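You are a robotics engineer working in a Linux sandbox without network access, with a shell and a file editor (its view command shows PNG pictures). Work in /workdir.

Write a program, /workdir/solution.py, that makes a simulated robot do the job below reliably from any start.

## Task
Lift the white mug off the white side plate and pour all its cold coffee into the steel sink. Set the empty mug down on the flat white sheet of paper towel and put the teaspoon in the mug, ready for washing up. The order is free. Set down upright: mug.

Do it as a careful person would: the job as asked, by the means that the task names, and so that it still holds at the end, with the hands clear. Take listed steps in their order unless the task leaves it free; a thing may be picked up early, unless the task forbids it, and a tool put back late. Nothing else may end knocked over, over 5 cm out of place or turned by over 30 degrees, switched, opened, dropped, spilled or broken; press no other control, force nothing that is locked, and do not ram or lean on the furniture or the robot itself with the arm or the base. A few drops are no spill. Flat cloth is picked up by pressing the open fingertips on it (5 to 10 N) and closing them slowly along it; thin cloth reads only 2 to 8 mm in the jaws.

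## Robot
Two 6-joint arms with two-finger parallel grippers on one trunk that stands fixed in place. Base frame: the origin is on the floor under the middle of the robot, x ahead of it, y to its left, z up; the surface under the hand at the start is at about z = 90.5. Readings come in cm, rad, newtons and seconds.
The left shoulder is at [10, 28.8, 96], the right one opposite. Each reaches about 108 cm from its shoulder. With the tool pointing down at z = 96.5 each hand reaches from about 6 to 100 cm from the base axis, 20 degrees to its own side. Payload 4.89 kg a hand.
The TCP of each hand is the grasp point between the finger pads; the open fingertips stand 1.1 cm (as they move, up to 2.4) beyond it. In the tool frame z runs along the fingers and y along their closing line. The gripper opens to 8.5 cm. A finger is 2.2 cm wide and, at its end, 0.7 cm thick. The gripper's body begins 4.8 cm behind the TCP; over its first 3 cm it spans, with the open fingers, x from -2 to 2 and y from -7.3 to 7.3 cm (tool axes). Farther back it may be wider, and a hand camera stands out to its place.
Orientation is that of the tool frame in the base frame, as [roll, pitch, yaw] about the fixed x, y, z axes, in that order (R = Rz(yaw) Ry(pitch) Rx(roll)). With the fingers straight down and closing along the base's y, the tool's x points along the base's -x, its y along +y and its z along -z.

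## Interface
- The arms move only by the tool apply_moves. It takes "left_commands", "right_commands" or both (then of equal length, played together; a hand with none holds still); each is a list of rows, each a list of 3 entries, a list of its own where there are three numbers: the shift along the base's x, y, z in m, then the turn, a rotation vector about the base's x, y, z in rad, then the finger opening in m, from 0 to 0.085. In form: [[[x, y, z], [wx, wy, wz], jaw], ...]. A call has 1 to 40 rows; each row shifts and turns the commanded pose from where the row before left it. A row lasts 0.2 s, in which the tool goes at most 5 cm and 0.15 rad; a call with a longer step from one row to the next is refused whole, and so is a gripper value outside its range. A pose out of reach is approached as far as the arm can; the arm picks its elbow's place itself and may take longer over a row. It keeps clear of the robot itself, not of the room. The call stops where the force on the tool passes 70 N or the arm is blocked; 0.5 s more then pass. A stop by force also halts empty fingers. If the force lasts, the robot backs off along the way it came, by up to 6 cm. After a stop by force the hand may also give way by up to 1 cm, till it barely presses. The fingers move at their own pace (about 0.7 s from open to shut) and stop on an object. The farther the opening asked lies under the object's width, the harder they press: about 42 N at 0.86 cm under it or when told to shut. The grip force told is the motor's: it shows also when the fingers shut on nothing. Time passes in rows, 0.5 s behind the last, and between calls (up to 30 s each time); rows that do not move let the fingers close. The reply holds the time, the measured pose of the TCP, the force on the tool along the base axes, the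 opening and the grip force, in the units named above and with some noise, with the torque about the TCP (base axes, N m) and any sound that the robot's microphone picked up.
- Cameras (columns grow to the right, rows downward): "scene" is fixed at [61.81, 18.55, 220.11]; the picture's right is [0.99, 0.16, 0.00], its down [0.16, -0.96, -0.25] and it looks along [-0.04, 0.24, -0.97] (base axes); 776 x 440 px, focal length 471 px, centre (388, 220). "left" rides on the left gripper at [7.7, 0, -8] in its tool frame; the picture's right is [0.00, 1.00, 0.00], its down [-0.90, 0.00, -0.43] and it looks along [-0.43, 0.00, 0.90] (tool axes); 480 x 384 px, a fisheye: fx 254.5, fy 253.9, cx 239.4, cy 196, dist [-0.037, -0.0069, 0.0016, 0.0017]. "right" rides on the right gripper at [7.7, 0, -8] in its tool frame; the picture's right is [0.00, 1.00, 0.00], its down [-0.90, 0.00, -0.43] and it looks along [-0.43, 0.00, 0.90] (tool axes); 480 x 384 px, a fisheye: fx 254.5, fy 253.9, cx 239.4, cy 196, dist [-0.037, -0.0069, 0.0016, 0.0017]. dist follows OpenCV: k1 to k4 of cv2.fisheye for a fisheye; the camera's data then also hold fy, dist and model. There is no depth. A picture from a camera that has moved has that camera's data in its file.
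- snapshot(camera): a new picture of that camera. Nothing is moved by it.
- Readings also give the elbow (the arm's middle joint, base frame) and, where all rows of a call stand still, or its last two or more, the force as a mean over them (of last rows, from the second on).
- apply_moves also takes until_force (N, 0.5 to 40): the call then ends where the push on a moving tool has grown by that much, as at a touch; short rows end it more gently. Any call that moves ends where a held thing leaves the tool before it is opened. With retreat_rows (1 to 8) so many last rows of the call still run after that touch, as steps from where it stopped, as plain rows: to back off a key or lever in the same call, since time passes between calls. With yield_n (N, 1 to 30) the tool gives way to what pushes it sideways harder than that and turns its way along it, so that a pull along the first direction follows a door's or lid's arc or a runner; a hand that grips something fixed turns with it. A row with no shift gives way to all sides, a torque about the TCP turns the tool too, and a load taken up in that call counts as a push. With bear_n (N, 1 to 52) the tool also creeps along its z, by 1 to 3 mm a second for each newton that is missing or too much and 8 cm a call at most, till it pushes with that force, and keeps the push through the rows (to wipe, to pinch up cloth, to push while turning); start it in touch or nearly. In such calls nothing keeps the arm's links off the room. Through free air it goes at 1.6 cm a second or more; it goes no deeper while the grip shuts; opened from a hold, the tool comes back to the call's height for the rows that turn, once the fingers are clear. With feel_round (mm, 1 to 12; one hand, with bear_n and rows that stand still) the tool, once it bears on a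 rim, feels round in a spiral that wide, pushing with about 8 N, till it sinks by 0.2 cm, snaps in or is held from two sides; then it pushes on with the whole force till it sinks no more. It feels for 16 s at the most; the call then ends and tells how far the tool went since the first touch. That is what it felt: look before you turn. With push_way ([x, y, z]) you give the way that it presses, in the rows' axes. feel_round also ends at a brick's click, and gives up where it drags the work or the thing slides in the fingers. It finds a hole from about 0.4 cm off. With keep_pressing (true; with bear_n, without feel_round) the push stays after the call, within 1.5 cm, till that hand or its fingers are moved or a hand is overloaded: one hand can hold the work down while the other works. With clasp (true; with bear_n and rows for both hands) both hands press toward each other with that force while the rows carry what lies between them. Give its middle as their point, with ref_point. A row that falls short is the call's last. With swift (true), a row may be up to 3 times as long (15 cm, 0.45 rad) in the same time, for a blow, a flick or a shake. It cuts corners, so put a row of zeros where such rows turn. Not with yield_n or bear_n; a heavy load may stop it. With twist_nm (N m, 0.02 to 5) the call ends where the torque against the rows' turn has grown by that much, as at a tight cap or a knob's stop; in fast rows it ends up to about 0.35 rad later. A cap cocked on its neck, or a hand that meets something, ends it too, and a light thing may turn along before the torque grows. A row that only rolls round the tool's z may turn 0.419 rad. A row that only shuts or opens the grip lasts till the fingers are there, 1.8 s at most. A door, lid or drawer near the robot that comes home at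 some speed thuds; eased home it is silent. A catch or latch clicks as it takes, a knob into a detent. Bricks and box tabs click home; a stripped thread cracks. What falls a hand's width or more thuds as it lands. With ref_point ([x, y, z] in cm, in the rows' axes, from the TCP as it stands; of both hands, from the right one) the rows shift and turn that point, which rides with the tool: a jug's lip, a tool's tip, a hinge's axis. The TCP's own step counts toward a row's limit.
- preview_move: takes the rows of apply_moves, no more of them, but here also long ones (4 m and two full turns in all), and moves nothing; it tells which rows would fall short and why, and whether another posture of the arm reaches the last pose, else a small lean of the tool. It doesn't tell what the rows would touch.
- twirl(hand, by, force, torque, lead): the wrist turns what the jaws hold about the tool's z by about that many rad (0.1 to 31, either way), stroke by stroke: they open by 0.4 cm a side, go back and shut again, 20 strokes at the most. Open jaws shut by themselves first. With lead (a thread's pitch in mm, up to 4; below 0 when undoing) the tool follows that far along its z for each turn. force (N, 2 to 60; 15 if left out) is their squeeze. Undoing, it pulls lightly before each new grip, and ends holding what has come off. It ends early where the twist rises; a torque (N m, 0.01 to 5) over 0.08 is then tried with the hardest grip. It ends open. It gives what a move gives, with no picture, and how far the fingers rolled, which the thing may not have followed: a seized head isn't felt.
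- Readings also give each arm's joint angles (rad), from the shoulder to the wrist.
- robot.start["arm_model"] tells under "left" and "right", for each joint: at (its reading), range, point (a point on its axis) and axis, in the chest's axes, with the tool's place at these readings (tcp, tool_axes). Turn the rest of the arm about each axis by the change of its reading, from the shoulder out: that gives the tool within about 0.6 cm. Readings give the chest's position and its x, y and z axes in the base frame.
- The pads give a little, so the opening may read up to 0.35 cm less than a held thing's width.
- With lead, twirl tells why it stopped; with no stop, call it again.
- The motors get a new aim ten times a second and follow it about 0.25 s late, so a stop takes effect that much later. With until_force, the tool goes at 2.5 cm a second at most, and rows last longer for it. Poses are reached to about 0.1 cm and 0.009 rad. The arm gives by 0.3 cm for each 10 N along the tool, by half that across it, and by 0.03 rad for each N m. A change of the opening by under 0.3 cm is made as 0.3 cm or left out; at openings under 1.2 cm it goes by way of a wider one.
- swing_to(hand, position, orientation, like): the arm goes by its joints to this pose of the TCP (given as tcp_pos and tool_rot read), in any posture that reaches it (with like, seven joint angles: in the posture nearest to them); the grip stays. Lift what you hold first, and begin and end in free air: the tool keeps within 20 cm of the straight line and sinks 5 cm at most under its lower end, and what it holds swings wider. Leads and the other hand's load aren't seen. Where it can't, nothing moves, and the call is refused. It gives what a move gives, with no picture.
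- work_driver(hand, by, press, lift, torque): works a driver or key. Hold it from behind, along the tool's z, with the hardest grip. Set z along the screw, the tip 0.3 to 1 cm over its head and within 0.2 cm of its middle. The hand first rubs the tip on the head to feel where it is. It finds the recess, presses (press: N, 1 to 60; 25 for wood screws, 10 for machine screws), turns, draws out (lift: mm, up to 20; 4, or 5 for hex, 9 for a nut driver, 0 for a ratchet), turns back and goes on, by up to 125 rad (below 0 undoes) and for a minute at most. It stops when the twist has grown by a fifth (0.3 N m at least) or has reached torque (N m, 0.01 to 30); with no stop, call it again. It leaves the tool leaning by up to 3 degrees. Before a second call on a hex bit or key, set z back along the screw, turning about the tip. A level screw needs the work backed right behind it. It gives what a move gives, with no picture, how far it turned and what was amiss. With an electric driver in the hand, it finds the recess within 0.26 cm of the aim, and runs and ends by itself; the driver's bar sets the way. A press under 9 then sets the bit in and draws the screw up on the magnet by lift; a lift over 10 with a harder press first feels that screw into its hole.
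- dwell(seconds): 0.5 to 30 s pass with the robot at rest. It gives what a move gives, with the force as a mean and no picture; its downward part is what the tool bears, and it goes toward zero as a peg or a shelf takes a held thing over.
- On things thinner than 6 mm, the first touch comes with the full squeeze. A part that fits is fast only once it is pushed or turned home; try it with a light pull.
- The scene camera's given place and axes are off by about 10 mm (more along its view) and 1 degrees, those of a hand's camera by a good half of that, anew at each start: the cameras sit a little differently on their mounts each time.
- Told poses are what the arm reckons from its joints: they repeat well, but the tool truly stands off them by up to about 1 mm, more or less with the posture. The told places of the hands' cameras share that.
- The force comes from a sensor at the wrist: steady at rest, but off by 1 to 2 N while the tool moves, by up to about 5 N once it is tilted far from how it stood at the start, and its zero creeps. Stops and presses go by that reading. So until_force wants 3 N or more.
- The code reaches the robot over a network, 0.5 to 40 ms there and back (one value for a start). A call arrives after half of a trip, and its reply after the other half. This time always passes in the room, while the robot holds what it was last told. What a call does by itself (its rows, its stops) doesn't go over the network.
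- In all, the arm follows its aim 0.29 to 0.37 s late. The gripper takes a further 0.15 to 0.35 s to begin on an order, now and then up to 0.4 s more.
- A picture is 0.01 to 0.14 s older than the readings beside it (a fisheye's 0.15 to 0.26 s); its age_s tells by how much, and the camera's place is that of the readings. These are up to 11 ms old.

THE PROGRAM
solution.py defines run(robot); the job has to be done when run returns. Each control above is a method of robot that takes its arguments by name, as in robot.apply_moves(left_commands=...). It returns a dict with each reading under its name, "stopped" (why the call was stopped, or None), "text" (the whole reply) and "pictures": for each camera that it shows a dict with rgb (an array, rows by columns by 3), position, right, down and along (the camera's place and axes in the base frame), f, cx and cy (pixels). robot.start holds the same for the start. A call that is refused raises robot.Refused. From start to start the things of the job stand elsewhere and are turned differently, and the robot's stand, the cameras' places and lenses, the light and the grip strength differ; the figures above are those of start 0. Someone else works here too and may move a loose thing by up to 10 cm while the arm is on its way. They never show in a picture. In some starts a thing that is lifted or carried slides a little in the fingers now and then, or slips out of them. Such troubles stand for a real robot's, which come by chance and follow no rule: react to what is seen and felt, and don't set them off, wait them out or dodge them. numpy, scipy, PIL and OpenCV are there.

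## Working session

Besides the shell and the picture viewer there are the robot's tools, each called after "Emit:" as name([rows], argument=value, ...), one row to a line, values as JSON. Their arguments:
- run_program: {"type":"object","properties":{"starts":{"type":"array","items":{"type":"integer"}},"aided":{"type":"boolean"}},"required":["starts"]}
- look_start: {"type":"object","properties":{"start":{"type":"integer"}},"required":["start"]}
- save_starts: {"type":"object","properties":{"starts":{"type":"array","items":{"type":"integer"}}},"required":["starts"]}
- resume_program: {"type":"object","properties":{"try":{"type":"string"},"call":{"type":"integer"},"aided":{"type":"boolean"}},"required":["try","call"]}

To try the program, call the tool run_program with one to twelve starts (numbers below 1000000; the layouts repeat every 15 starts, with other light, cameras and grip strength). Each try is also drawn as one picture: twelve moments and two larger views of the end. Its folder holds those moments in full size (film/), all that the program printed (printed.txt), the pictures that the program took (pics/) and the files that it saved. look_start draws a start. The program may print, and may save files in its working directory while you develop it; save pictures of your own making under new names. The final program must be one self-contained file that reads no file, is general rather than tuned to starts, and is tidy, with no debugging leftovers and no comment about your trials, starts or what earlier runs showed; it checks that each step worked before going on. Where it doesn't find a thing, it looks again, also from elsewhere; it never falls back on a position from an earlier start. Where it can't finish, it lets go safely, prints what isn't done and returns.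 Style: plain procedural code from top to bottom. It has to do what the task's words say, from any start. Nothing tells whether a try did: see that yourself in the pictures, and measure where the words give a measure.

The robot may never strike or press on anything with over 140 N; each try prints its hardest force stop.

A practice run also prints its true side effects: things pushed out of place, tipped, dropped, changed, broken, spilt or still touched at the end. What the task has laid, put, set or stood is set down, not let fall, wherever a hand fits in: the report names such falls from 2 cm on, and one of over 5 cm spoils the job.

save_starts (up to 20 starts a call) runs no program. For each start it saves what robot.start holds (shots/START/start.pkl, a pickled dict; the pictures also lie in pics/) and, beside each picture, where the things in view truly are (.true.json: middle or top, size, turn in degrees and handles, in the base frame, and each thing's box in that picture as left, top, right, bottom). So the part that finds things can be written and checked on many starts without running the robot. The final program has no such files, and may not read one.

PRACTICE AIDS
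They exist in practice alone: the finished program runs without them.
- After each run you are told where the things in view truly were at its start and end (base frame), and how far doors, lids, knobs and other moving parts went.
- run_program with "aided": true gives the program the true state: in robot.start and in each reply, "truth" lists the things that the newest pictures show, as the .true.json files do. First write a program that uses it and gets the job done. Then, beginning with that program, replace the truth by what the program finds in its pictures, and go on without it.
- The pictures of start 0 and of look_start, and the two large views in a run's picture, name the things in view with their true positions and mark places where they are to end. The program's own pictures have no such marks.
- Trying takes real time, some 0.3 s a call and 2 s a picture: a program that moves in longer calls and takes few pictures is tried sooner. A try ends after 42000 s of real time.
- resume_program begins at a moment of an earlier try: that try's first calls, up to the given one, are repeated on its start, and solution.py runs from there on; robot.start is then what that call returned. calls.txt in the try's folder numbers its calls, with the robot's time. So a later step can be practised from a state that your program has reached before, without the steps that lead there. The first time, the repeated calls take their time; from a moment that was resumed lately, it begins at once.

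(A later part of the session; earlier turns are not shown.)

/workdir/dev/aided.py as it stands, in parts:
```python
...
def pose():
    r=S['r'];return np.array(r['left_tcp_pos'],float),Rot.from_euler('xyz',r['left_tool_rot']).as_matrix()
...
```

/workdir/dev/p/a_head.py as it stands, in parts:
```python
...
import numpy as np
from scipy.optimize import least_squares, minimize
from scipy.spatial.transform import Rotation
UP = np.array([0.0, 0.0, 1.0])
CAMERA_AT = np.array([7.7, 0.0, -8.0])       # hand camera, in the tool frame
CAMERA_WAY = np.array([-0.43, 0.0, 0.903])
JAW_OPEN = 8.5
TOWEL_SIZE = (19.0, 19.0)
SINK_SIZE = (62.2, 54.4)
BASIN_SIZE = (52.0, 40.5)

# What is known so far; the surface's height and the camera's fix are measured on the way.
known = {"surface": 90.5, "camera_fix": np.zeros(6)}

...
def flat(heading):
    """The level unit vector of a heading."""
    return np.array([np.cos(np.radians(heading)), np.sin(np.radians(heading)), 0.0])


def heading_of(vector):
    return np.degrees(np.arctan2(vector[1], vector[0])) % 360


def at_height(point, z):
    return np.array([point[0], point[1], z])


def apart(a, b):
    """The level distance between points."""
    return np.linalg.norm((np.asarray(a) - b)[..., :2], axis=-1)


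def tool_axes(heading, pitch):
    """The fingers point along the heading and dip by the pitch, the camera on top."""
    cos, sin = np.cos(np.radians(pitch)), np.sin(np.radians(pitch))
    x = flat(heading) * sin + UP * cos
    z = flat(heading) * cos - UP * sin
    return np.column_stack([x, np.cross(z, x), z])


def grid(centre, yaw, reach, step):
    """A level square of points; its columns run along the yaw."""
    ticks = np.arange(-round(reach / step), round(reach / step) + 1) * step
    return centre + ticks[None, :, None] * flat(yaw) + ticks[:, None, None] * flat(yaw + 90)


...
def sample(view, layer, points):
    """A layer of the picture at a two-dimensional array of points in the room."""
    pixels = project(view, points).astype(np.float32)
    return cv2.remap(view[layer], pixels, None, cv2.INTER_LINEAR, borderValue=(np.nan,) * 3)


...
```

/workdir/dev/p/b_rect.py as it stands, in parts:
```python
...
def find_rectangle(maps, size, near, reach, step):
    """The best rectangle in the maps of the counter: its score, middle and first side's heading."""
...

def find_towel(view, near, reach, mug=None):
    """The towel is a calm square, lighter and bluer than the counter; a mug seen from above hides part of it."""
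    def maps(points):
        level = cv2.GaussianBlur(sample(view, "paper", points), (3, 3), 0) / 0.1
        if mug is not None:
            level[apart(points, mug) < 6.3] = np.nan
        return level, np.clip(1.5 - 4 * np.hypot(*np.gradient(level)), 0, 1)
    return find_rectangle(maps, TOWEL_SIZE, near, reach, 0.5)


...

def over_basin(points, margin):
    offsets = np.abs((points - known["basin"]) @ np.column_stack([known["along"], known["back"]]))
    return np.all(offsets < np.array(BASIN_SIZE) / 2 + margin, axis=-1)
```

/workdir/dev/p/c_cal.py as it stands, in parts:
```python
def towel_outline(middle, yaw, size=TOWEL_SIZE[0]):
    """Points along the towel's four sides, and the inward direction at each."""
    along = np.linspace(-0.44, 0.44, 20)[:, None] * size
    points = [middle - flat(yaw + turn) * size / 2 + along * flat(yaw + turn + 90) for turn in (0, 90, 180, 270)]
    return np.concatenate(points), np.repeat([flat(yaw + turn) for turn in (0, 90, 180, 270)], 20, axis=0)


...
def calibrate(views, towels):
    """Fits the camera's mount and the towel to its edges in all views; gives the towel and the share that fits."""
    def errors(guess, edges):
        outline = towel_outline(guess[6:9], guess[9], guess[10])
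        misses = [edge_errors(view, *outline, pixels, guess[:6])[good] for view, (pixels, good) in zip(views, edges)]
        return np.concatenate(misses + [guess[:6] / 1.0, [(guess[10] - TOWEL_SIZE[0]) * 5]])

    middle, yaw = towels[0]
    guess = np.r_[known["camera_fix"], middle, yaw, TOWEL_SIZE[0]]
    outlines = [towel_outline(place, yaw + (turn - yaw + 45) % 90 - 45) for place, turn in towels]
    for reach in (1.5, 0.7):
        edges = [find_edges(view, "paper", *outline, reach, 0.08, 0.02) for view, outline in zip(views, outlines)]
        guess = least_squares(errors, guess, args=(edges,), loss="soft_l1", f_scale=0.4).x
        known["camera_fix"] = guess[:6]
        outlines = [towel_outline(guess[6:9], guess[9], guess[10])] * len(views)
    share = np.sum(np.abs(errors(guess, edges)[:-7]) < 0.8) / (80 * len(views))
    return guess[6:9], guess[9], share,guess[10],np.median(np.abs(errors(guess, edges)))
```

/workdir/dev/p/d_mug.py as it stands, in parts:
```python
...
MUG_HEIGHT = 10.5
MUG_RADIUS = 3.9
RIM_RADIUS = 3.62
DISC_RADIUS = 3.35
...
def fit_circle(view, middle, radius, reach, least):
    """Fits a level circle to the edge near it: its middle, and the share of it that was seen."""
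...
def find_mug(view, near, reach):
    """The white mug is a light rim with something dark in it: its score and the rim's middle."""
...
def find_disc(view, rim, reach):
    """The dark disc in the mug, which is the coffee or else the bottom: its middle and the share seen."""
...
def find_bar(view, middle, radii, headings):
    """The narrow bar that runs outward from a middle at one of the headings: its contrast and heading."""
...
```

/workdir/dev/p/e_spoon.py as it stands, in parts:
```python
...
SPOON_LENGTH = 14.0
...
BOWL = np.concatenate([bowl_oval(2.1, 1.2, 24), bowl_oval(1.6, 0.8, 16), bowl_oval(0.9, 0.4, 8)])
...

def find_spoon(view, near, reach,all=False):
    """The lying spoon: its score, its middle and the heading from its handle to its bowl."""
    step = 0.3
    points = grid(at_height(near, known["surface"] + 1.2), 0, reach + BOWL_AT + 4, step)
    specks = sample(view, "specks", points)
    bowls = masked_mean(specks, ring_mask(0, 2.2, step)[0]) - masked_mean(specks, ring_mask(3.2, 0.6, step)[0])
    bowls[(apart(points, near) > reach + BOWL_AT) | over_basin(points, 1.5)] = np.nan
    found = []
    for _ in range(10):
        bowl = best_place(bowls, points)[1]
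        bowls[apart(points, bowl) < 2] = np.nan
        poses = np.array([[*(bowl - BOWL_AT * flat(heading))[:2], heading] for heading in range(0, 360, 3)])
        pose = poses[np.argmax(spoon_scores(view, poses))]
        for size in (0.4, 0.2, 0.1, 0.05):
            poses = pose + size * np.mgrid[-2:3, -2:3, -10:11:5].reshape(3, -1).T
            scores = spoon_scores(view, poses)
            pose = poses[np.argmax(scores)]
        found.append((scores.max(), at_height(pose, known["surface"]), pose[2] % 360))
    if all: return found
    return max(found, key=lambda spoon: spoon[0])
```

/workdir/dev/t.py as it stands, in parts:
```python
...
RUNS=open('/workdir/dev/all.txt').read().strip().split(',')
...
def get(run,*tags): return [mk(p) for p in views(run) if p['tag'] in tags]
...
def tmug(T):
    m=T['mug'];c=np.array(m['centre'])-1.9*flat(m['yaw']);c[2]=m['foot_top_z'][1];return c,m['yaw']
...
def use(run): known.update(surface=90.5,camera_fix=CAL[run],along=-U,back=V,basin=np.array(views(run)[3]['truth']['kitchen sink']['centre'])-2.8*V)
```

View /workdir/dev/m0.png

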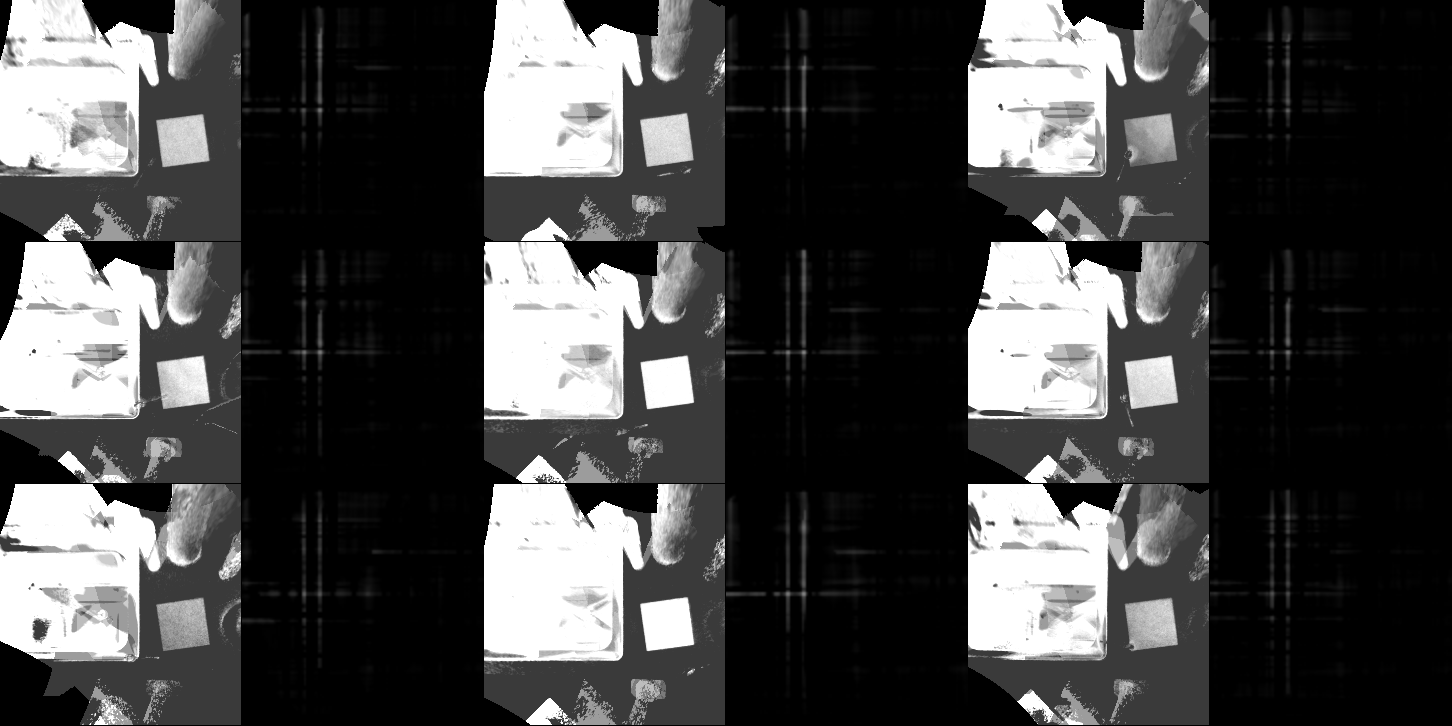

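```bash
cd /workdir/dev
python - <<'E'
s=open('p/b_rect.py').read()
a=s.index('def find_towel');b=s.index('def over_basin')
s=s[:a]+'''def find_towel(view, near, reach, rim=None):
    """The towel is a calm square, lighter and bluer than the counter; the mug may hide part of it."""
    def maps(points):
        level = cv2.GaussianBlur(sample(view, "paper", points), (3, 3), 0) / 0.1
        if rim is not None:
            behind_rim = rim + (rim - view["at"]) * MUG_HEIGHT / (view["at"] - rim)[2]
            level[(apart(points, rim) < 5) | (apart(points, behind_rim) < 6.3)] = np.nan
        return level, np.clip(1.5 - 4 * np.hypot(*np.gradient(level)), 0, 1)
    return find_rectangle(maps, TOWEL_SIZE, near, reach, 0.5)


def find_sink(views):
    """Steel is as much bluer than the counter as the towel is; all the views are taken together."""
    def median_blue(half_side):
        outline = towel_outline(known["towel"], known["towel_yaw"], 2 * half_side)[0]
        return np.nanmedian([sample(view, "blue", outline[None]) for view in views])

    counter, paper = median_blue(TOWEL_SIZE[0] / 2 + 2), median_blue(TOWEL_SIZE[0] / 2 - 2)

    def maps(points):
        blue = np.array([sample(view, "blue", points) for view in views])
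        steel = np.clip(1.6 * (blue - counter) / max(paper - counter, 0.015) - 0.4, 0, 1)
        seen = np.isfinite(steel).sum(axis=0)
        level = np.where(seen > 0, np.nansum(steel, axis=0) / np.maximum(seen, 1), np.nan)
        return level, level
    return find_rectangle(maps, SINK_SIZE, known["towel"], 70, 0.8)


'''+s[b:]
open('p/b_rect.py','w').write(s)
s=open('p/c_cal.py').read()
s=s.replace("return guess[6:9], guess[9], share,guess[10],np.median(np.abs(errors(guess, edges)))","return guess[6:9], guess[9], share")
open('p/c_cal.py','w').write(s)
s=open('p/e_spoon.py').read()
s=s.replace(",all=False","").replace("    if all: return found\n","")
open('p/e_spoon.py','w').write(s)
E
cat > p/n_move.py <<'E'


# ---------------------------------------------------------------- moving the left hand

DOWN_PITCH = 64.5        # the camera then looks straight down
hand = {"reply": None, "heading": 180.0, "jaw": JAW_OPEN}


def hand_pose():
    reply = hand["reply"]
    return np.array(reply["left_tcp_pos"], float), Rotation.from_euler("xyz", reply["left_tool_rot"]).as_matrix()


def hand_angles():
    """Heading and pitch; the heading is counted on past a full turn, as the wrist is."""
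    axes = hand_pose()[1]
    heading = heading_of(np.cross(UP, axes[:, 1]))
    heading += 360 * round((hand["heading"] - heading) / 360)
    return heading, np.degrees(np.arctan2(-axes[2, 2], axes[2, 0]))


def jaw_width():
    return hand["reply"]["left_gripper_width"]


def rows_through(poses):
    point, axes = hand_pose()
    rows = []
    for target, heading, pitch in poses:
        goal = tool_axes(heading, pitch)
        turn = Rotation.from_matrix(goal @ axes.T).as_rotvec()
        rows.append([((target - point) / 100).tolist(), turn.tolist(), hand["jaw"] / 100])
        point, axes = target, goal
    return rows


def between(first, last, shares):
    return [tuple(a + (b - a) * share for a, b in zip(first, last)) for share in shares]


def reachable(robot, *poses):
    """Can the hand go through these (point, heading, pitch) in turn?"""
    corners = [(hand_pose()[0], *hand_angles()), *poses]
    path = [pose for leg in zip(corners, poses) for pose in between(*leg, (0.25, 0.5, 0.75, 1))]
    return "every row is in reach" in robot.preview_move(left_commands=rows_through(path))["text"]


def follow(robot, poses, **options):
    """Plays the poses, one a row, until they end, a touch is felt or the load is lost."""
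    for first in range(0, len(poses), 40):
        part = poses[first:first + 40]
        hand["heading"] = (part[0][1] + part[-1][1]) / 2
        hand["reply"] = robot.apply_moves(left_commands=rows_through(part), **options)
        stopped = hand["reply"]["stopped"]
        if stopped and ("until_force" in options or "left the tool" in stopped):
            return
        if stopped:
            raise RuntimeError(f"the arm was stopped: {stopped}")


def move(robot, point, heading=None, pitch=None, speed=18, turn=33, **options):
    """An eased straight move, at most speed cm and turn degrees a second; tells whether it got there."""
    now = (hand_pose()[0], *hand_angles())
    goal = (point, now[1] if heading is None else heading, now[2] if pitch is None else pitch)
    seconds = 1.5 * max(np.linalg.norm(point - now[0]) / speed, np.hypot(goal[1] - now[1], goal[2] - now[2]) / turn)
    shares = np.linspace(0, 1, max(2, int(np.ceil(seconds / 0.2))) + 1)[1:]
    follow(robot, between(now, goal, shares ** 2 * (3 - 2 * shares)), **options)
    return np.linalg.norm(hand_pose()[0] - point) < 0.5


def rise_to(robot, height, speed=10):
    """Straight up to a height over the counter."""
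    point = hand_pose()[0]
    if point[2] < known["surface"] + height - 0.5:
        move(robot, at_height(point, known["surface"] + height), speed=speed)


def stand_still(robot, rows):
    hand["reply"] = robot.apply_moves(left_commands=[[[0, 0, 0], [0, 0, 0], hand["jaw"] / 100]] * rows)


def set_jaw(robot, opening):
    hand["jaw"] = opening
    stand_still(robot, 3)


def snapshot(robot, mask_fingers=True):
    """A hand picture, taken at rest because pictures lag behind the readings."""
    stand_still(robot, 1)
    picture = robot.snapshot(camera="left")["pictures"]["left"]
    return make_view(picture, *hand_pose(), jaw_width() if mask_fingers else None)


def look_pose(target, distance, heading, pitch=DOWN_PITCH):
    return target - tool_axes(heading, pitch) @ (CAMERA_AT + distance * CAMERA_WAY), heading, pitch


def look(robot, target, distance, heading, pitch=DOWN_PITCH):
    """Points the hand's camera at a target from a distance and takes a picture."""
    hand["jaw"] = JAW_OPEN
    move(robot, *look_pose(target, distance, heading, pitch))
    return snapshot(robot)
E
cat > p/o_survey.py <<'E'


# ---------------------------------------------------------------- looking round

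def best(findings):
    return max(findings, key=lambda finding: finding[0])


def survey_towel(robot, views):
    """Finds the towel and measures it, the counter's height and the camera's mount from three sides."""
    home = hand_pose()[0]
    score, towel, yaw = best(find_towel(view, home + [20, 0, 0], 65) for view in views)
    for heading in (135, 90, 45, 20):
        if score < 0.6:
            move(robot, home, heading, DOWN_PITCH)
            score, towel, yaw = find_towel(snapshot(robot), home + [20, 0, 0], 65)
    if score < 0.6:
        raise RuntimeError("the paper towel was not found")
    for _ in range(3):
        known["camera_fix"] = np.zeros(6)
        close, towels = [], []
        for heading, pitch in ((200, 100), (135, 70), (45, 62)):
            close.append(look(robot, towel - 4 * flat(heading_of(towel)), 33, heading, pitch))
            score, seen, yaw = find_towel(close[-1], towel, 16)
            towel = seen if score > 0.5 else towel
            towels.append((towel, yaw))
        middle, yaw, share = calibrate(close, towels)
        if share > 0.6:
            known.update(surface=middle[2] - 0.2, towel=middle - 0.2 * UP, towel_yaw=yaw)
            return close
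    raise RuntimeError("the paper towel could not be measured")


def survey_sink(robot, views):
    """Finds the basin and the counter's directions: along it toward the sink, and back from its edge."""
    views, last = list(views), None
    for turn in (0, -30, 30, 0):
        score, sink, yaw = find_sink(views)
        ways = [flat(yaw + quarter) for quarter in (0, 90, 180, 270)]
        along = max(ways, key=lambda way: way @ (sink - known["towel"]))
        back = np.cross(along, UP) * np.sign(np.cross(along, UP) @ sink)
        if last is not None and score > 0.15 and apart(sink, last) < 2.5:
            known.update(basin=sink - BASIN_AHEAD * back, along=along, back=back)
            return
        last = sink
        views.append(look(robot, known["towel"] + 28 * along, 42, heading_of(along) + turn, 45))
    raise RuntimeError("the sink was not found")


def counter_spot(beside, behind):
    """A place on the counter: so far beside the sink, and so far behind its front edge."""
    front = known["basin"] + (BASIN_AHEAD - SINK_SIZE[1] / 2) * known["back"]
    return front - (SINK_SIZE[0] / 2 + beside) * known["along"] + behind * known["back"]


def search_spots(robot, guesses):
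    """The guesses and then a sweep of the counter, as far as the camera gets over them clear of the wall."""
    sweep = [counter_spot(beside, behind) for beside in (12, 34, 54, -10) for behind in (4, 22)]
    for spot in guesses + sweep:
        if (spot - known["basin"]) @ known["back"] < 6 and reachable(
                robot, look_pose(at_height(spot, known["surface"]), 33, heading_of(known["back"]))):
            yield spot


def survey(robot):
    pictures = robot.start["pictures"]
    scene, first = make_view(pictures["scene"]), make_view(pictures["left"], *hand_pose(), jaw_width())
    close = survey_towel(robot, [first, scene])
    survey_sink(robot, [first] + close)
    mugs = sorted((find_mug(view, known["towel"], 45) for view in [scene] + close), key=lambda mug: -mug[0])
    known["mug_guesses"] = [rim for score, rim in mugs if score > 0.3 and not over_basin(rim, 0)]
    known["spoon"] = best(find_spoon(view, known["towel"], 35) for view in close)[1:]


def locate_mug(robot):
    """Looks into the mug from above and notes its rim, its handle and whether it is empty; gives the view."""
    handle = known.get("handle")
    heading = heading_of(known["back"]) if handle is None else (handle + 180) % 360
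    for guess in search_spots(robot, known["mug_guesses"]):
        for _ in range(3):
            view = look(robot, at_height(guess, known["surface"] + MUG_HEIGHT), 21, heading)
            score, rim = find_mug(view, guess, 16)
            if score < 0.45 or over_basin(rim, 0):
                break
            if apart(rim, guess) < 2:
                rim, share = fit_circle(view, rim, RIM_RADIUS, 0.35, 0.02)
                if share < 0.5:
                    break
                disc, share = find_disc(view, rim, 1)
                if not known["emptied"] and share > 0.6:
                    known["emptied"] = rim[2] - disc[2] > MUG_DEPTH - 0.9
                    rim = at_height(disc, rim[2])
                rim[2] = np.clip(rim[2], known["surface"] + MUG_HEIGHT, known["surface"] + MUG_HEIGHT + 1.5)
                headings = np.arange(0, 360, 2) if handle is None else handle + np.arange(-30, 31, 2)
                contrast, seen = find_bar(view, rim - 1.6 * UP, np.arange(4.8, 7, 0.2), headings)
                known.update(rim=rim, mug_guesses=[rim], handle=seen if handle is None or contrast > 0.1 else handle)
                return view
            guess = rim
    raise RuntimeError("no upright white mug was found")


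def locate_towel(robot, view):
    """Finds the towel again, in the given view or else from other sides."""
    for heading in (None, 45, 135, 200):
        if heading is not None:
            view = look(robot, known["towel"], 34, heading)
        score, towel, yaw = find_towel(view, known["towel"], 16, known["rim"])
        if score > 0.5:
            known.update(towel=towel, towel_yaw=yaw)
            return
    raise RuntimeError("the paper towel was not found again")


def locate_spoon(robot):
    """Looks at the spoon from above, until two views agree on its place."""
    headings = [np.clip(hand_angles()[0], 45, 135), 200]
    for guess in search_spots(robot, [known["spoon"][0]] * 2):
        heading = headings.pop(0) if headings else heading_of(known["back"])
        for _ in range(3):
            score, spoon, yaw = find_spoon(look(robot, guess, 27, heading), guess, 18)
            if score < 0.4:
                break
            if apart(spoon, guess) < 1.5:
                known["spoon"] = (spoon, yaw)
                return
            guess = spoon
    raise RuntimeError("the teaspoon was not found")
E
cat > p/p_mugjob.py <<'E'


# ---------------------------------------------------------------- room for the hand

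# Balls round fingers, knuckles, body, wrist and camera: x, y, z in the tool frame, and radius.
HAND_BALLS = np.array(
    [[0, side * y, z, radius] for side in (-1, 1)
     for y, z, radius in ((2, 1.3, 1.3), (2.6, -1, 1.5), (4.5, -3.5, 2), (5, -6.5, 2))]
    + [[0, 0, -7, 3.5], [0, 0, -11, 4], [0, 0, -15, 4.5], [0, 0, -20, 5], [7.7, 0, -9, 3.5]])
FINGER_CORNER = np.array([-1.1, 0, 2.36])    # the lowest point of a nearly shut, slanted hand

# Two ways to take the spoon, as pitch and distance behind its middle: to stand it up, and just to move it.
SLANTED, FROM_ABOVE = (60, 2.6), (90, 2.1)


def spoon_grasp(spoon, yaw, style, heading=None):
    """The hand's pose with its fingertips on the counter at both sides of the spoon's handle."""
    pitch, behind = style
    heading = yaw if heading is None else heading
    return spoon - behind * flat(yaw) - tool_axes(heading, pitch) @ FINGER_CORNER, heading, pitch


def room_beside_mug(pose, place, handle):
    """The gap between the hand at a pose and the mug standing at a place."""
    balls = pose[0] + HAND_BALLS[:, :3] @ tool_axes(*pose[1:]).T
    above = np.maximum(balls[:, 2] - known["surface"] - MUG_HEIGHT, 0)
    beside = np.minimum(apart(balls, place) - MUG_RADIUS, apart(balls, place + 6.2 * flat(handle)) - 1.7)
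    return np.min(np.hypot(np.maximum(beside, 0), above) - HAND_BALLS[:, 3])


def place_on_towel(handle):
    """The place near the towel's middle that is off the spoon and leaves the most room to take it."""
    spoon, yaw = known["spoon"]
    spoon_line = spoon + np.linspace(-0.5, 0.5, 15)[:, None] * SPOON_LENGTH * flat(yaw)

    def merit(place):
        rooms = [min(room_beside_mug(spoon_grasp(spoon, yaw, style), place, handle), 2.5)
                 for style in (SLANTED, FROM_ABOVE)]
        return 5 * min(apart(spoon_line, place).min(), 7) + sum(rooms) - 0.3 * apart(place, known["towel"])
    return max(grid(known["towel"], known["towel_yaw"], 3.2, 0.8).reshape(-1, 3), key=merit)


def mug_on_towel():
    offset = (known["rim"] - known["towel"]) @ tool_axes(known["towel_yaw"], 90)
    return np.abs(offset[:2]).max() < TOWEL_SIZE[0] / 2 - MUG_RADIUS - 0.5


# ---------------------------------------------------------------- handling the mug

MUG_PITCH = 45
RIM_IN_HAND = np.array([0.18, 0, 2.52])      # ahead, left and up from the TCP, the mug upright
CARRY_HEIGHT = 4.6                           # of the mug's foot over the counter


def rim_offset(heading):
    return RIM_IN_HAND[0] * flat(heading) + RIM_IN_HAND[2] * UP


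def holding_mug():
    return hand["jaw"] == 0 and abs(jaw_width() - 2 * MUG_RADIUS) < 0.4


def disc_in_hand(robot):
    """The dark disc of the upright mug in the tool frame."""
    view = snapshot(robot, mask_fingers=False)
    point, axes = hand_pose()
    return (find_disc(view, point + RIM_IN_HAND[2] * UP, 2)[0] - point) @ axes


def mug_sits_well(robot, most):
    """Is the mug still in the fingers, and has it slid in them by no more than so much?"""
    return holding_mug() and np.linalg.norm(disc_in_hand(robot) - known["disc_in_hand"]) < most


def release_mug(robot):
    set_jaw(robot, JAW_OPEN)
    move(robot, hand_pose()[0] - 5 * flat(hand_angles()[0]) + 2 * UP, speed=5)
    rise_to(robot, MUG_HEIGHT + 6)


def grip_mug(robot):
    """Grips the mug by its sides, over its handle if that is in reach; tells whether that worked."""
    rim = known["rim"]
    for turn in (180, 160, 200, 145, 215, 0):
        heading = (known["handle"] + turn) % 360
        grasp = rim - rim_offset(heading)
        way_in = [grasp - 6 * flat(heading) + 6 * UP, grasp - 5 * flat(heading), grasp]
        if reachable(robot, *[(point, heading, MUG_PITCH) for point in way_in]):
            break
    else:
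        raise RuntimeError("the mug is out of reach")
    move(robot, way_in[0], heading, MUG_PITCH)
    for point in way_in[1:]:
        score, seen = find_mug(snapshot(robot), rim, 3)
        if score < 0.35 or apart(seen, rim) > 0.7 or not move(robot, point, speed=4, until_force=5):
            move(robot, way_in[1] if point is grasp else way_in[0], speed=5)
            move(robot, way_in[0], speed=8)
            return False
    set_jaw(robot, 0)
    if not holding_mug():
        release_mug(robot)
        return False
    known.update(disc_in_hand=disc_in_hand(robot), handle_in_hand=known["handle"] - heading)
    return True


def lower_mug(robot):
    """Lowers the mug until it stands, lets go and draws the hand back."""
    point, heading = hand_pose()[0], hand_angles()[0]
    if holding_mug():
        lowest = known["surface"] + MUG_HEIGHT - RIM_IN_HAND[2] - 1.2
        move(robot, at_height(point, lowest), speed=1.8, until_force=4)
    known.update(mug_guesses=[point], handle=(heading + known["handle_in_hand"]) % 360)
    release_mug(robot)


def carry_pose(place, heading):
    rim = at_height(place, known["surface"] + CARRY_HEIGHT + MUG_HEIGHT)
    return rim - rim_offset(heading), heading, MUG_PITCH


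def carry_mug(robot, place, heading):
    if holding_mug():
        move(robot, *carry_pose(place, heading), speed=10, turn=20)


def lift_mug(robot, most):
    """Lifts the mug in two steps; if it does not come along, it is stood back."""
    foot = known["rim"][2] - MUG_HEIGHT - known["surface"]
    for height in (foot + 1.8, CARRY_HEIGHT):
        rise_to(robot, height + MUG_HEIGHT - RIM_IN_HAND[2], speed=4)
        if not mug_sits_well(robot, most):
            lower_mug(robot)
            return False
    return True


def pour_pose(tilt):
    """The hand's pose with the mug tilted about its lip, which sinks toward the basin meanwhile."""
    heading = heading_of(known["along"] - 0.2 * known["back"])
    height = np.interp(tilt, [0, 70], [CARRY_HEIGHT + MUG_HEIGHT, 2])
    lip = known["basin"] - 7 * known["along"] - 5.2 * known["back"] + height * UP
    lip_in_hand = (RIM_IN_HAND + [MUG_RADIUS, 0, 0]) @ tool_axes(0, MUG_PITCH)
    return lip - tool_axes(heading, MUG_PITCH + tilt) @ lip_in_hand, heading, MUG_PITCH + tilt


def pour_out(robot, most):
    """Carries the mug to the sink and empties it there, unless it slides too far on the way."""
    point, heading, _ = pour_pose(0)
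    carry_mug(robot, known["towel"], (hand_angles()[0] + heading) / 2)
    if not mug_sits_well(robot, most):
        return
    carry_mug(robot, point + rim_offset(heading), heading)
    if not mug_sits_well(robot, most + 0.3):
        return
    follow(robot, [pour_pose(tilt) for tilt in np.r_[np.linspace(2, 75, 35), np.linspace(76.5, 120, 30)]])
    hand["reply"] = robot.dwell(seconds=2.5)
    follow(robot, [pour_pose(tilt) for tilt in np.linspace(hand_angles()[1] - MUG_PITCH, 0, 26)[1:]])


def set_mug_on_towel(robot):
    for turn in (0.45, 1, 3):
        heading = heading_of(known["along"] + turn * known["back"])
        place = place_on_towel(heading + known["handle_in_hand"])
        point = carry_pose(place, heading)[0]
        if reachable(robot, (point, heading, MUG_PITCH), (point - 6 * flat(heading) - 5 * UP, heading, MUG_PITCH)):
            break
    carry_mug(robot, place, heading)
    lower_mug(robot)


def settle_mug(robot, move_it=False):
    """Works until the mug is seen standing empty on the towel; gives that view."""
    for attempt in range(8):
        view = locate_mug(robot)
        if known["emptied"]:
            locate_towel(robot, view)
            known["placed"] = mug_on_towel()
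            if known["placed"] and not move_it:
                return view
        most_slide = 1.2 if attempt < 4 else 2.0
        if grip_mug(robot) and lift_mug(robot, most_slide):
            if not known["emptied"]:
                pour_out(robot, most_slide)
            set_mug_on_towel(robot)
            move_it = False
    raise RuntimeError("the mug would not stay in the fingers")
E
cat > p/q_spoonjob.py <<'E'


# ---------------------------------------------------------------- handling the spoon

SPOON_JAW = 3.0
TRAVEL_HEIGHT = 17       # the hand then clears the mug
STAND_PITCH = 130        # the slanted hold then has the spoon nearly upright


def holding_spoon():
    return hand["jaw"] == 0 and jaw_width() > 0.14


def spoon_in_hand(points):
    """Points of the spoon, from its middle, in the tool frame of the slanted hold."""
    return (points + [SLANTED[1], 0, 0]) @ tool_axes(0, SLANTED[0]) + FINGER_CORNER


def choose_grasp(robot, spoon, yaw, style):
    """A heading in reach for this style of grasp that is clear of the mug, or None."""
    for skew in (0, 3, -3, 6, -6, 9, -9, 13, -13):
        for heading in (yaw + skew, yaw + skew + (360 if yaw < 180 else -360)):
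            point, _, pitch = pose = spoon_grasp(spoon, yaw, style, heading)
            if not -60 < heading < 420 or room_beside_mug(pose, known["rim"], known["handle"]) < 1:
                continue
            over = at_height(point, known["surface"] + TRAVEL_HEIGHT)
            if reachable(robot, (over, heading, pitch), (point, heading - 1, pitch), (point, heading + 1, pitch)):
                return heading
    return None


def take_spoon(robot, style, heading):
    """Goes down on the spoon, looking twice that it is still there, grips and lifts it."""
    spoon, yaw = known["spoon"]
    point, _, pitch = spoon_grasp(spoon, yaw, style, heading)
    hand["jaw"] = SPOON_JAW
    move(robot, at_height(point, known["surface"] + TRAVEL_HEIGHT), heading, pitch)
    for height, speed in ((3.5, 8), (0.8, 5)):
        score, seen, turned = find_spoon(snapshot(robot), spoon, 2)
        there = score > 0.25 and apart(seen, spoon) < 1.2 and flat(turned) @ flat(yaw) > np.cos(np.radians(8))
        point = spoon_grasp(seen, turned, style, heading)[0]
        if not there or not move(robot, point + height * UP, speed=speed, until_force=8):
            rise_to(robot, TRAVEL_HEIGHT)
            return False
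    move(robot, point - UP, speed=1, until_force=4)
    known["touch_height"] = hand_pose()[0][2]
    move(robot, hand_pose()[0] + 0.15 * UP)
    set_jaw(robot, 0)
    move(robot, hand_pose()[0] + 3 * UP, speed=5)
    if not holding_spoon():
        set_jaw(robot, SPOON_JAW)
    rise_to(robot, TRAVEL_HEIGHT)
    return holding_spoon()


def lay_spoon(robot, spoon, yaw, style, heading):
    """Lays the held spoon on the counter."""
    point, _, pitch = spoon_grasp(spoon, yaw, style, heading)
    rise_to(robot, TRAVEL_HEIGHT)
    move(robot, at_height(point, known["surface"] + TRAVEL_HEIGHT), heading, pitch)
    if holding_spoon():
        move(robot, point + 1.2 * UP, speed=8, until_force=8)
        move(robot, point - UP, speed=1, until_force=3)
        known["spoon"] = (spoon, yaw)
    set_jaw(robot, SPOON_JAW)
    rise_to(robot, TRAVEL_HEIGHT)


def stand_spoon_in_mug(robot):
    """Lowers the spoon bowl first to the mug's bottom and lets go; keeps hold if it is not in the mug."""
    rim = known["rim"]
    heading = max((180, 150, 210), key=lambda heading: min(-flat(heading) @ flat(known["handle"]), -0.5))
    tip = tool_axes(heading, STAND_PITCH) @ spoon_in_hand(np.array([SPOON_LENGTH / 2, 0, 0.9]))
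    over = rim + 2.5 * UP - tip
    move(robot, over, heading, STAND_PITCH)
    for depth, ahead in ((2, 0), (8, 1.3)):
        score, seen = find_mug(snapshot(robot), rim, 3)
        there = holding_spoon() and score > 0.3 and apart(seen, rim) < 1
        if not there or not move(robot, rim - depth * UP + ahead * flat(heading) - tip, speed=4, until_force=4):
            break
    else:
        move(robot, rim - (MUG_DEPTH + 0.8) * UP + 1.5 * flat(heading) - tip, speed=1.2, until_force=3)
        view = snapshot(robot)
        point, axes = hand_pose()
        if np.nanmean(sample(view, "lines", point + spoon_in_hand(BOWL)[None] @ axes.T)) < 0.12:
            set_jaw(robot, 2)
            move(robot, point - 7 * axes[:, 2], speed=5)
    move(robot, at_height(hand_pose()[0], over[2]), speed=6)


def move_spoon(robot):
    """Stands the spoon in the mug, or first lays it aside if the mug is in the hand's way.

    Tells whether the hand could get at the spoon at all."""
    locate_spoon(robot)
    spoon, yaw = known["spoon"]
    heading = choose_grasp(robot, spoon, yaw, SLANTED)
    if heading is not None:
        if take_spoon(robot, SLANTED, heading):
            stand_spoon_in_mug(robot)
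            if holding_spoon():
                lay_spoon(robot, spoon, yaw, SLANTED, heading)
        return True
    heading = choose_grasp(robot, spoon, yaw, FROM_ABOVE)
    if heading is None:
        return False
    if take_spoon(robot, FROM_ABOVE, heading):
        aside = heading_of(known["along"])
        spot = max((counter_spot(beside, -1) for beside in (12, 18, 24)), key=lambda spot: min(
            room_beside_mug(spoon_grasp(spot, aside, SLANTED), known["rim"], known["handle"]), 2.5))
        lay_spoon(robot, spot, aside, FROM_ABOVE, aside)
    return True


def spoon_in_mug(view):
    """Seen from above, the spoon's handle sticks out over the rim, away from the mug's own handle."""
    return find_bar(view, known["rim"], np.arange(4.3, 5.4, 0.1), known["handle"] + np.arange(30, 331, 3))[0] > 0.14


# ---------------------------------------------------------------- the job

def let_go(robot):
    """Puts down whatever is held."""
    if holding_mug():
        rise_to(robot, CARRY_HEIGHT + MUG_HEIGHT)
        move(robot, hand_pose()[0], pitch=MUG_PITCH, turn=20)
        set_mug_on_towel(robot)
    elif holding_spoon():
        rise_to(robot, TRAVEL_HEIGHT + 8)
        lay_spoon(robot, *known["spoon"], *known["spoon_hold"])


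def do_job(robot):
    survey(robot)
    settle_mug(robot)
    for _ in range(6):
        got_at_spoon = move_spoon(robot)
        if spoon_in_mug(settle_mug(robot, move_it=not got_at_spoon)):
            return
    raise RuntimeError("the teaspoon was not seen in the mug")


def run(robot):
    known.update(surface=SURFACE_GUESS, camera_fix=np.zeros(6), emptied=False, placed=False)
    hand.update(reply=robot.start, heading=180.0, jaw=JAW_OPEN)
    try:
        do_job(robot)
        print("Done: the mug stands empty on the paper towel, with the teaspoon in it.")
    except (RuntimeError, robot.Refused) as trouble:
        steps = {"pouring the coffee out": known["emptied"], "setting the mug on the paper towel": known["placed"],
                 "putting the teaspoon in the mug": False}
        print(f"Gave up, as {trouble}. Not done: " + "; ".join(step for step, done in steps.items() if not done))
    try:
        let_go(robot)
        rise_to(robot, TRAVEL_HEIGHT + 10)
    except (RuntimeError, robot.Refused) as trouble:
        print(f"The hand could not be drawn clear, as {trouble}.")
E
python - <<'E'
s=open('p/q_spoonjob.py').read()
s=s.replace('''    known["touch_height"] = hand_pose()[0][2]\n''','''    known["spoon_hold"] = (style, heading)\n''')
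open('p/q_spoonjob.py','w').write(s)
s=open('p/a_head.py').read()
s=s.replace('''BASIN_SIZE = (52.0, 40.5)
''','''BASIN_SIZE = (52.0, 40.5)
BASIN_AHEAD = 2.8        # the basin lies this far in front of the sink's middle
SURFACE_GUESS = 90.5
''').replace('known = {"surface": 90.5,','known = {"surface": SURFACE_GUESS,').replace("least_squares, minimize","least_squares")
open('p/a_head.py','w').write(s)
s=open('p/d_mug.py').read()
s=s.replace("MUG_RADIUS = 3.9\n","MUG_DEPTH = 9.75\nMUG_RADIUS = 3.9\n")
open('p/d_mug.py','w').write(s)
E
cat > tail.py <<'E'


import pickle as _pk, time as _time
_LOG=[];_VIEWS=[]
def _fmt(x):
    if isinstance(x,dict): return 'view'
    if isinstance(x,(tuple,list)): return '('+' '.join(_fmt(k) for k in x)+')'
    if isinstance(x,np.ndarray): return '['+' '.join('%.2f'%k for k in x.ravel()[:6])+']'
    if isinstance(x,(float,np.floating)): return '%.2f'%x
    return str(x)
_depth=[0]
def _wrap(name):
    f=globals()[name]
    def g(*a,**k):
        _depth[0]+=1
        try: r=f(*a,**k)
        finally: _depth[0]-=1
        R=hand['reply'];_LOG.append(f"{R['time_s']:6.1f} p{len(_VIEWS)-1:<2} "+' '*_depth[0]+f"{name} -> {_fmt(r)}"+(f"   tcp {R['left_tcp_pos']} w {R['left_gripper_width']} F {R['left_contact_force']}" if name in('grip_mug','lift_mug','take_spoon','mug_sits_well','set_jaw') else '')+(f" rim {_fmt(known['rim'])} h {known['handle']} e {known['emptied']}" if name=='locate_mug' else ''))
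        return r
    globals()[name]=g
for _n in 'find_towel find_sink calibrate find_mug find_disc find_bar find_spoon locate_mug grip_mug lift_mug mug_sits_well pour_out place_on_towel lower_mug choose_grasp take_spoon lay_spoon stand_spoon_in_mug set_jaw'.split(): _wrap(_n)
_mv=make_view
def make_view(picture,tcp=None,axes=None,jaw=None):
    _VIEWS.append(dict(picture,tag='p%d'%len(_VIEWS),tcp=(tcp,axes),jaw=jaw,width=7.7 if jaw is None else jaw,known=dict(known)));return _mv(picture,tcp,axes,jaw)
_fl=follow
def follow(robot,poses,**o):
    try: _fl(robot,poses,**o)
    finally:
        R=hand['reply'];extra=[l[:90] for l in R['text'].split('\n') if not l.startswith(('left_','right_','time_s','chest','stopped','left joints allow'))]
        if R['stopped'] or extra: _LOG.append(f"{R['time_s']:6.1f}     STOP {(R['stopped'] or '')[:60]} {R['left_tcp_pos']} {extra}")
_run=run
def run(robot):
    try: _run(robot)
    finally:
        open('log.txt','w').write('\n'.join(_LOG)+'\n');_pk.dump(_VIEWS,open('views.pkl','wb'))
        print('pictures',len(_VIEWS),'grips',sum('grip_mug' in l for l in _LOG),'spoon takes',sum('take_spoon' in l for l in _LOG))
E
cat > build.sh <<'E'
cd /workdir/dev; cat p/*.py > ../solution.py; [ "$1" = dev ] && cat tail.py >> ../solution.py; python -m pyflakes ../solution.py 2>/dev/null; python -c "import ast;ast.parse(open('/workdir/solution.py').read())"; wc -l ../solution.py
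E
bash build.sh dev
cat > x1.py <<'E'
exec(open('t.py').read())
for run in RUNS:
  use(run);o2=[]
  T=views(run)[3]['truth'];tw=np.array(T['paper towel']['centre']);known.update(towel=tw,towel_yaw=53)
  s,k,ky=find_sink(get(run,'tw0','tw1','tw2','start_left'));o2.append(f"S {s:.2f} {apart(k,T['kitchen sink']['centre']):.1f} {ky:.0f}")
  m=tmug(T)[0]
  for v in get(run,'start_scene','start_left','tw0','tw1','tw2'):
    s,c=find_mug(v,tw,45);o2.append(f"{s:.2f} {apart(c,m):4.1f}")
  print(run[9:].ljust(2),' | '.join(o2))
E
python x1.py
```

```text
1001 ../solution.py
0  S 0.20 0.5 134 | 0.91 21.0 | 0.49 19.2 | 0.79 22.7 | 0.50 51.9 | 0.66  0.3
1  S 0.20 1.0 137 | 0.90 26.9 | 0.32 52.8 | 0.46 22.6 | 0.45 51.8 | 0.71  0.4
2  S 0.22 0.7 135 | 0.91 22.8 | 0.76 23.0 | 0.58 23.5 | 0.51 52.6 | 0.73  0.3
3  S 0.17 0.8 135 | 0.90 23.3 | 0.53 20.7 | 0.86 22.5 | 0.56 36.5 | 0.85 22.6
4  S 0.34 0.8 135 | 0.89  1.5 | 0.53 20.7 | 0.45 18.5 | 0.54 51.6 | 0.76  0.5
5  S 0.27 0.7 135 | 0.87  1.7 | 0.82 22.9 | 0.65 22.7 | 0.49 52.3 | 0.77 22.8
6  S 0.20 0.7 136 | 0.92 23.7 | 0.84 22.9 | 0.78 22.7 | 0.53 52.4 | 0.87 22.7
7  S 0.31 0.5 136 | 0.86  1.8 | 0.54 21.0 | 0.83 22.7 | 0.48 52.1 | 0.70  0.3
8  S 0.31 0.3 136 | 0.80 25.0 | 0.47 23.8 | 0.46 18.2 | 0.49 52.2 | 0.89 22.7
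9  S 0.24 0.5 135 | 0.92 20.6 | 0.53 20.8 | 0.80 22.8 | 0.50 52.2 | 0.66  0.6
10 S 0.32 0.1 137 | 0.90 22.6 | 0.47 22.6 | 0.69 22.8 | 0.51 52.8 | 0.75 22.8
11 S 0.28 0.3 136 | 0.91 24.3 | 0.52 19.1 | 0.49 22.7 | 0.49 51.5 | 0.70  0.2
12 S 0.33 0.7 135 | 0.88 21.6 | 0.51 24.9 | 0.61 22.7 | 0.53 52.6 | 0.78 22.9
13 S 0.24 0.3 136 | 0.67  1.0 | 0.80 23.3 | 0.84 23.1 | 0.50 52.4 | 0.70  0.6
14 S 0.27 0.2 136 | 0.78  0.4 | 0.53 23.1 | 0.81 22.5 | 0.51 52.0 | 0.62  0.1
```

```bash
cd /workdir; wc -l dev/p/*.py dev/tail.py; cat dev/build.sh
```

```text
  146 dev/p/a_head.py
   61 dev/p/b_rect.py
   46 dev/p/c_cal.py
   73 dev/p/d_mug.py
   66 dev/p/e_spoon.py
  102 dev/p/n_move.py
  127 dev/p/o_survey.py
  187 dev/p/p_mugjob.py
  157 dev/p/q_spoonjob.py
   36 dev/tail.py
 1001 total
cd /workdir/dev; cat p/*.py > ../solution.py; [ "$1" = dev ] && cat tail.py >> ../solution.py; python -m pyflakes ../solution.py 2>/dev/null; python -c "import ast;ast.parse(open('/workdir/solution.py').read())"; wc -l ../solution.py
```

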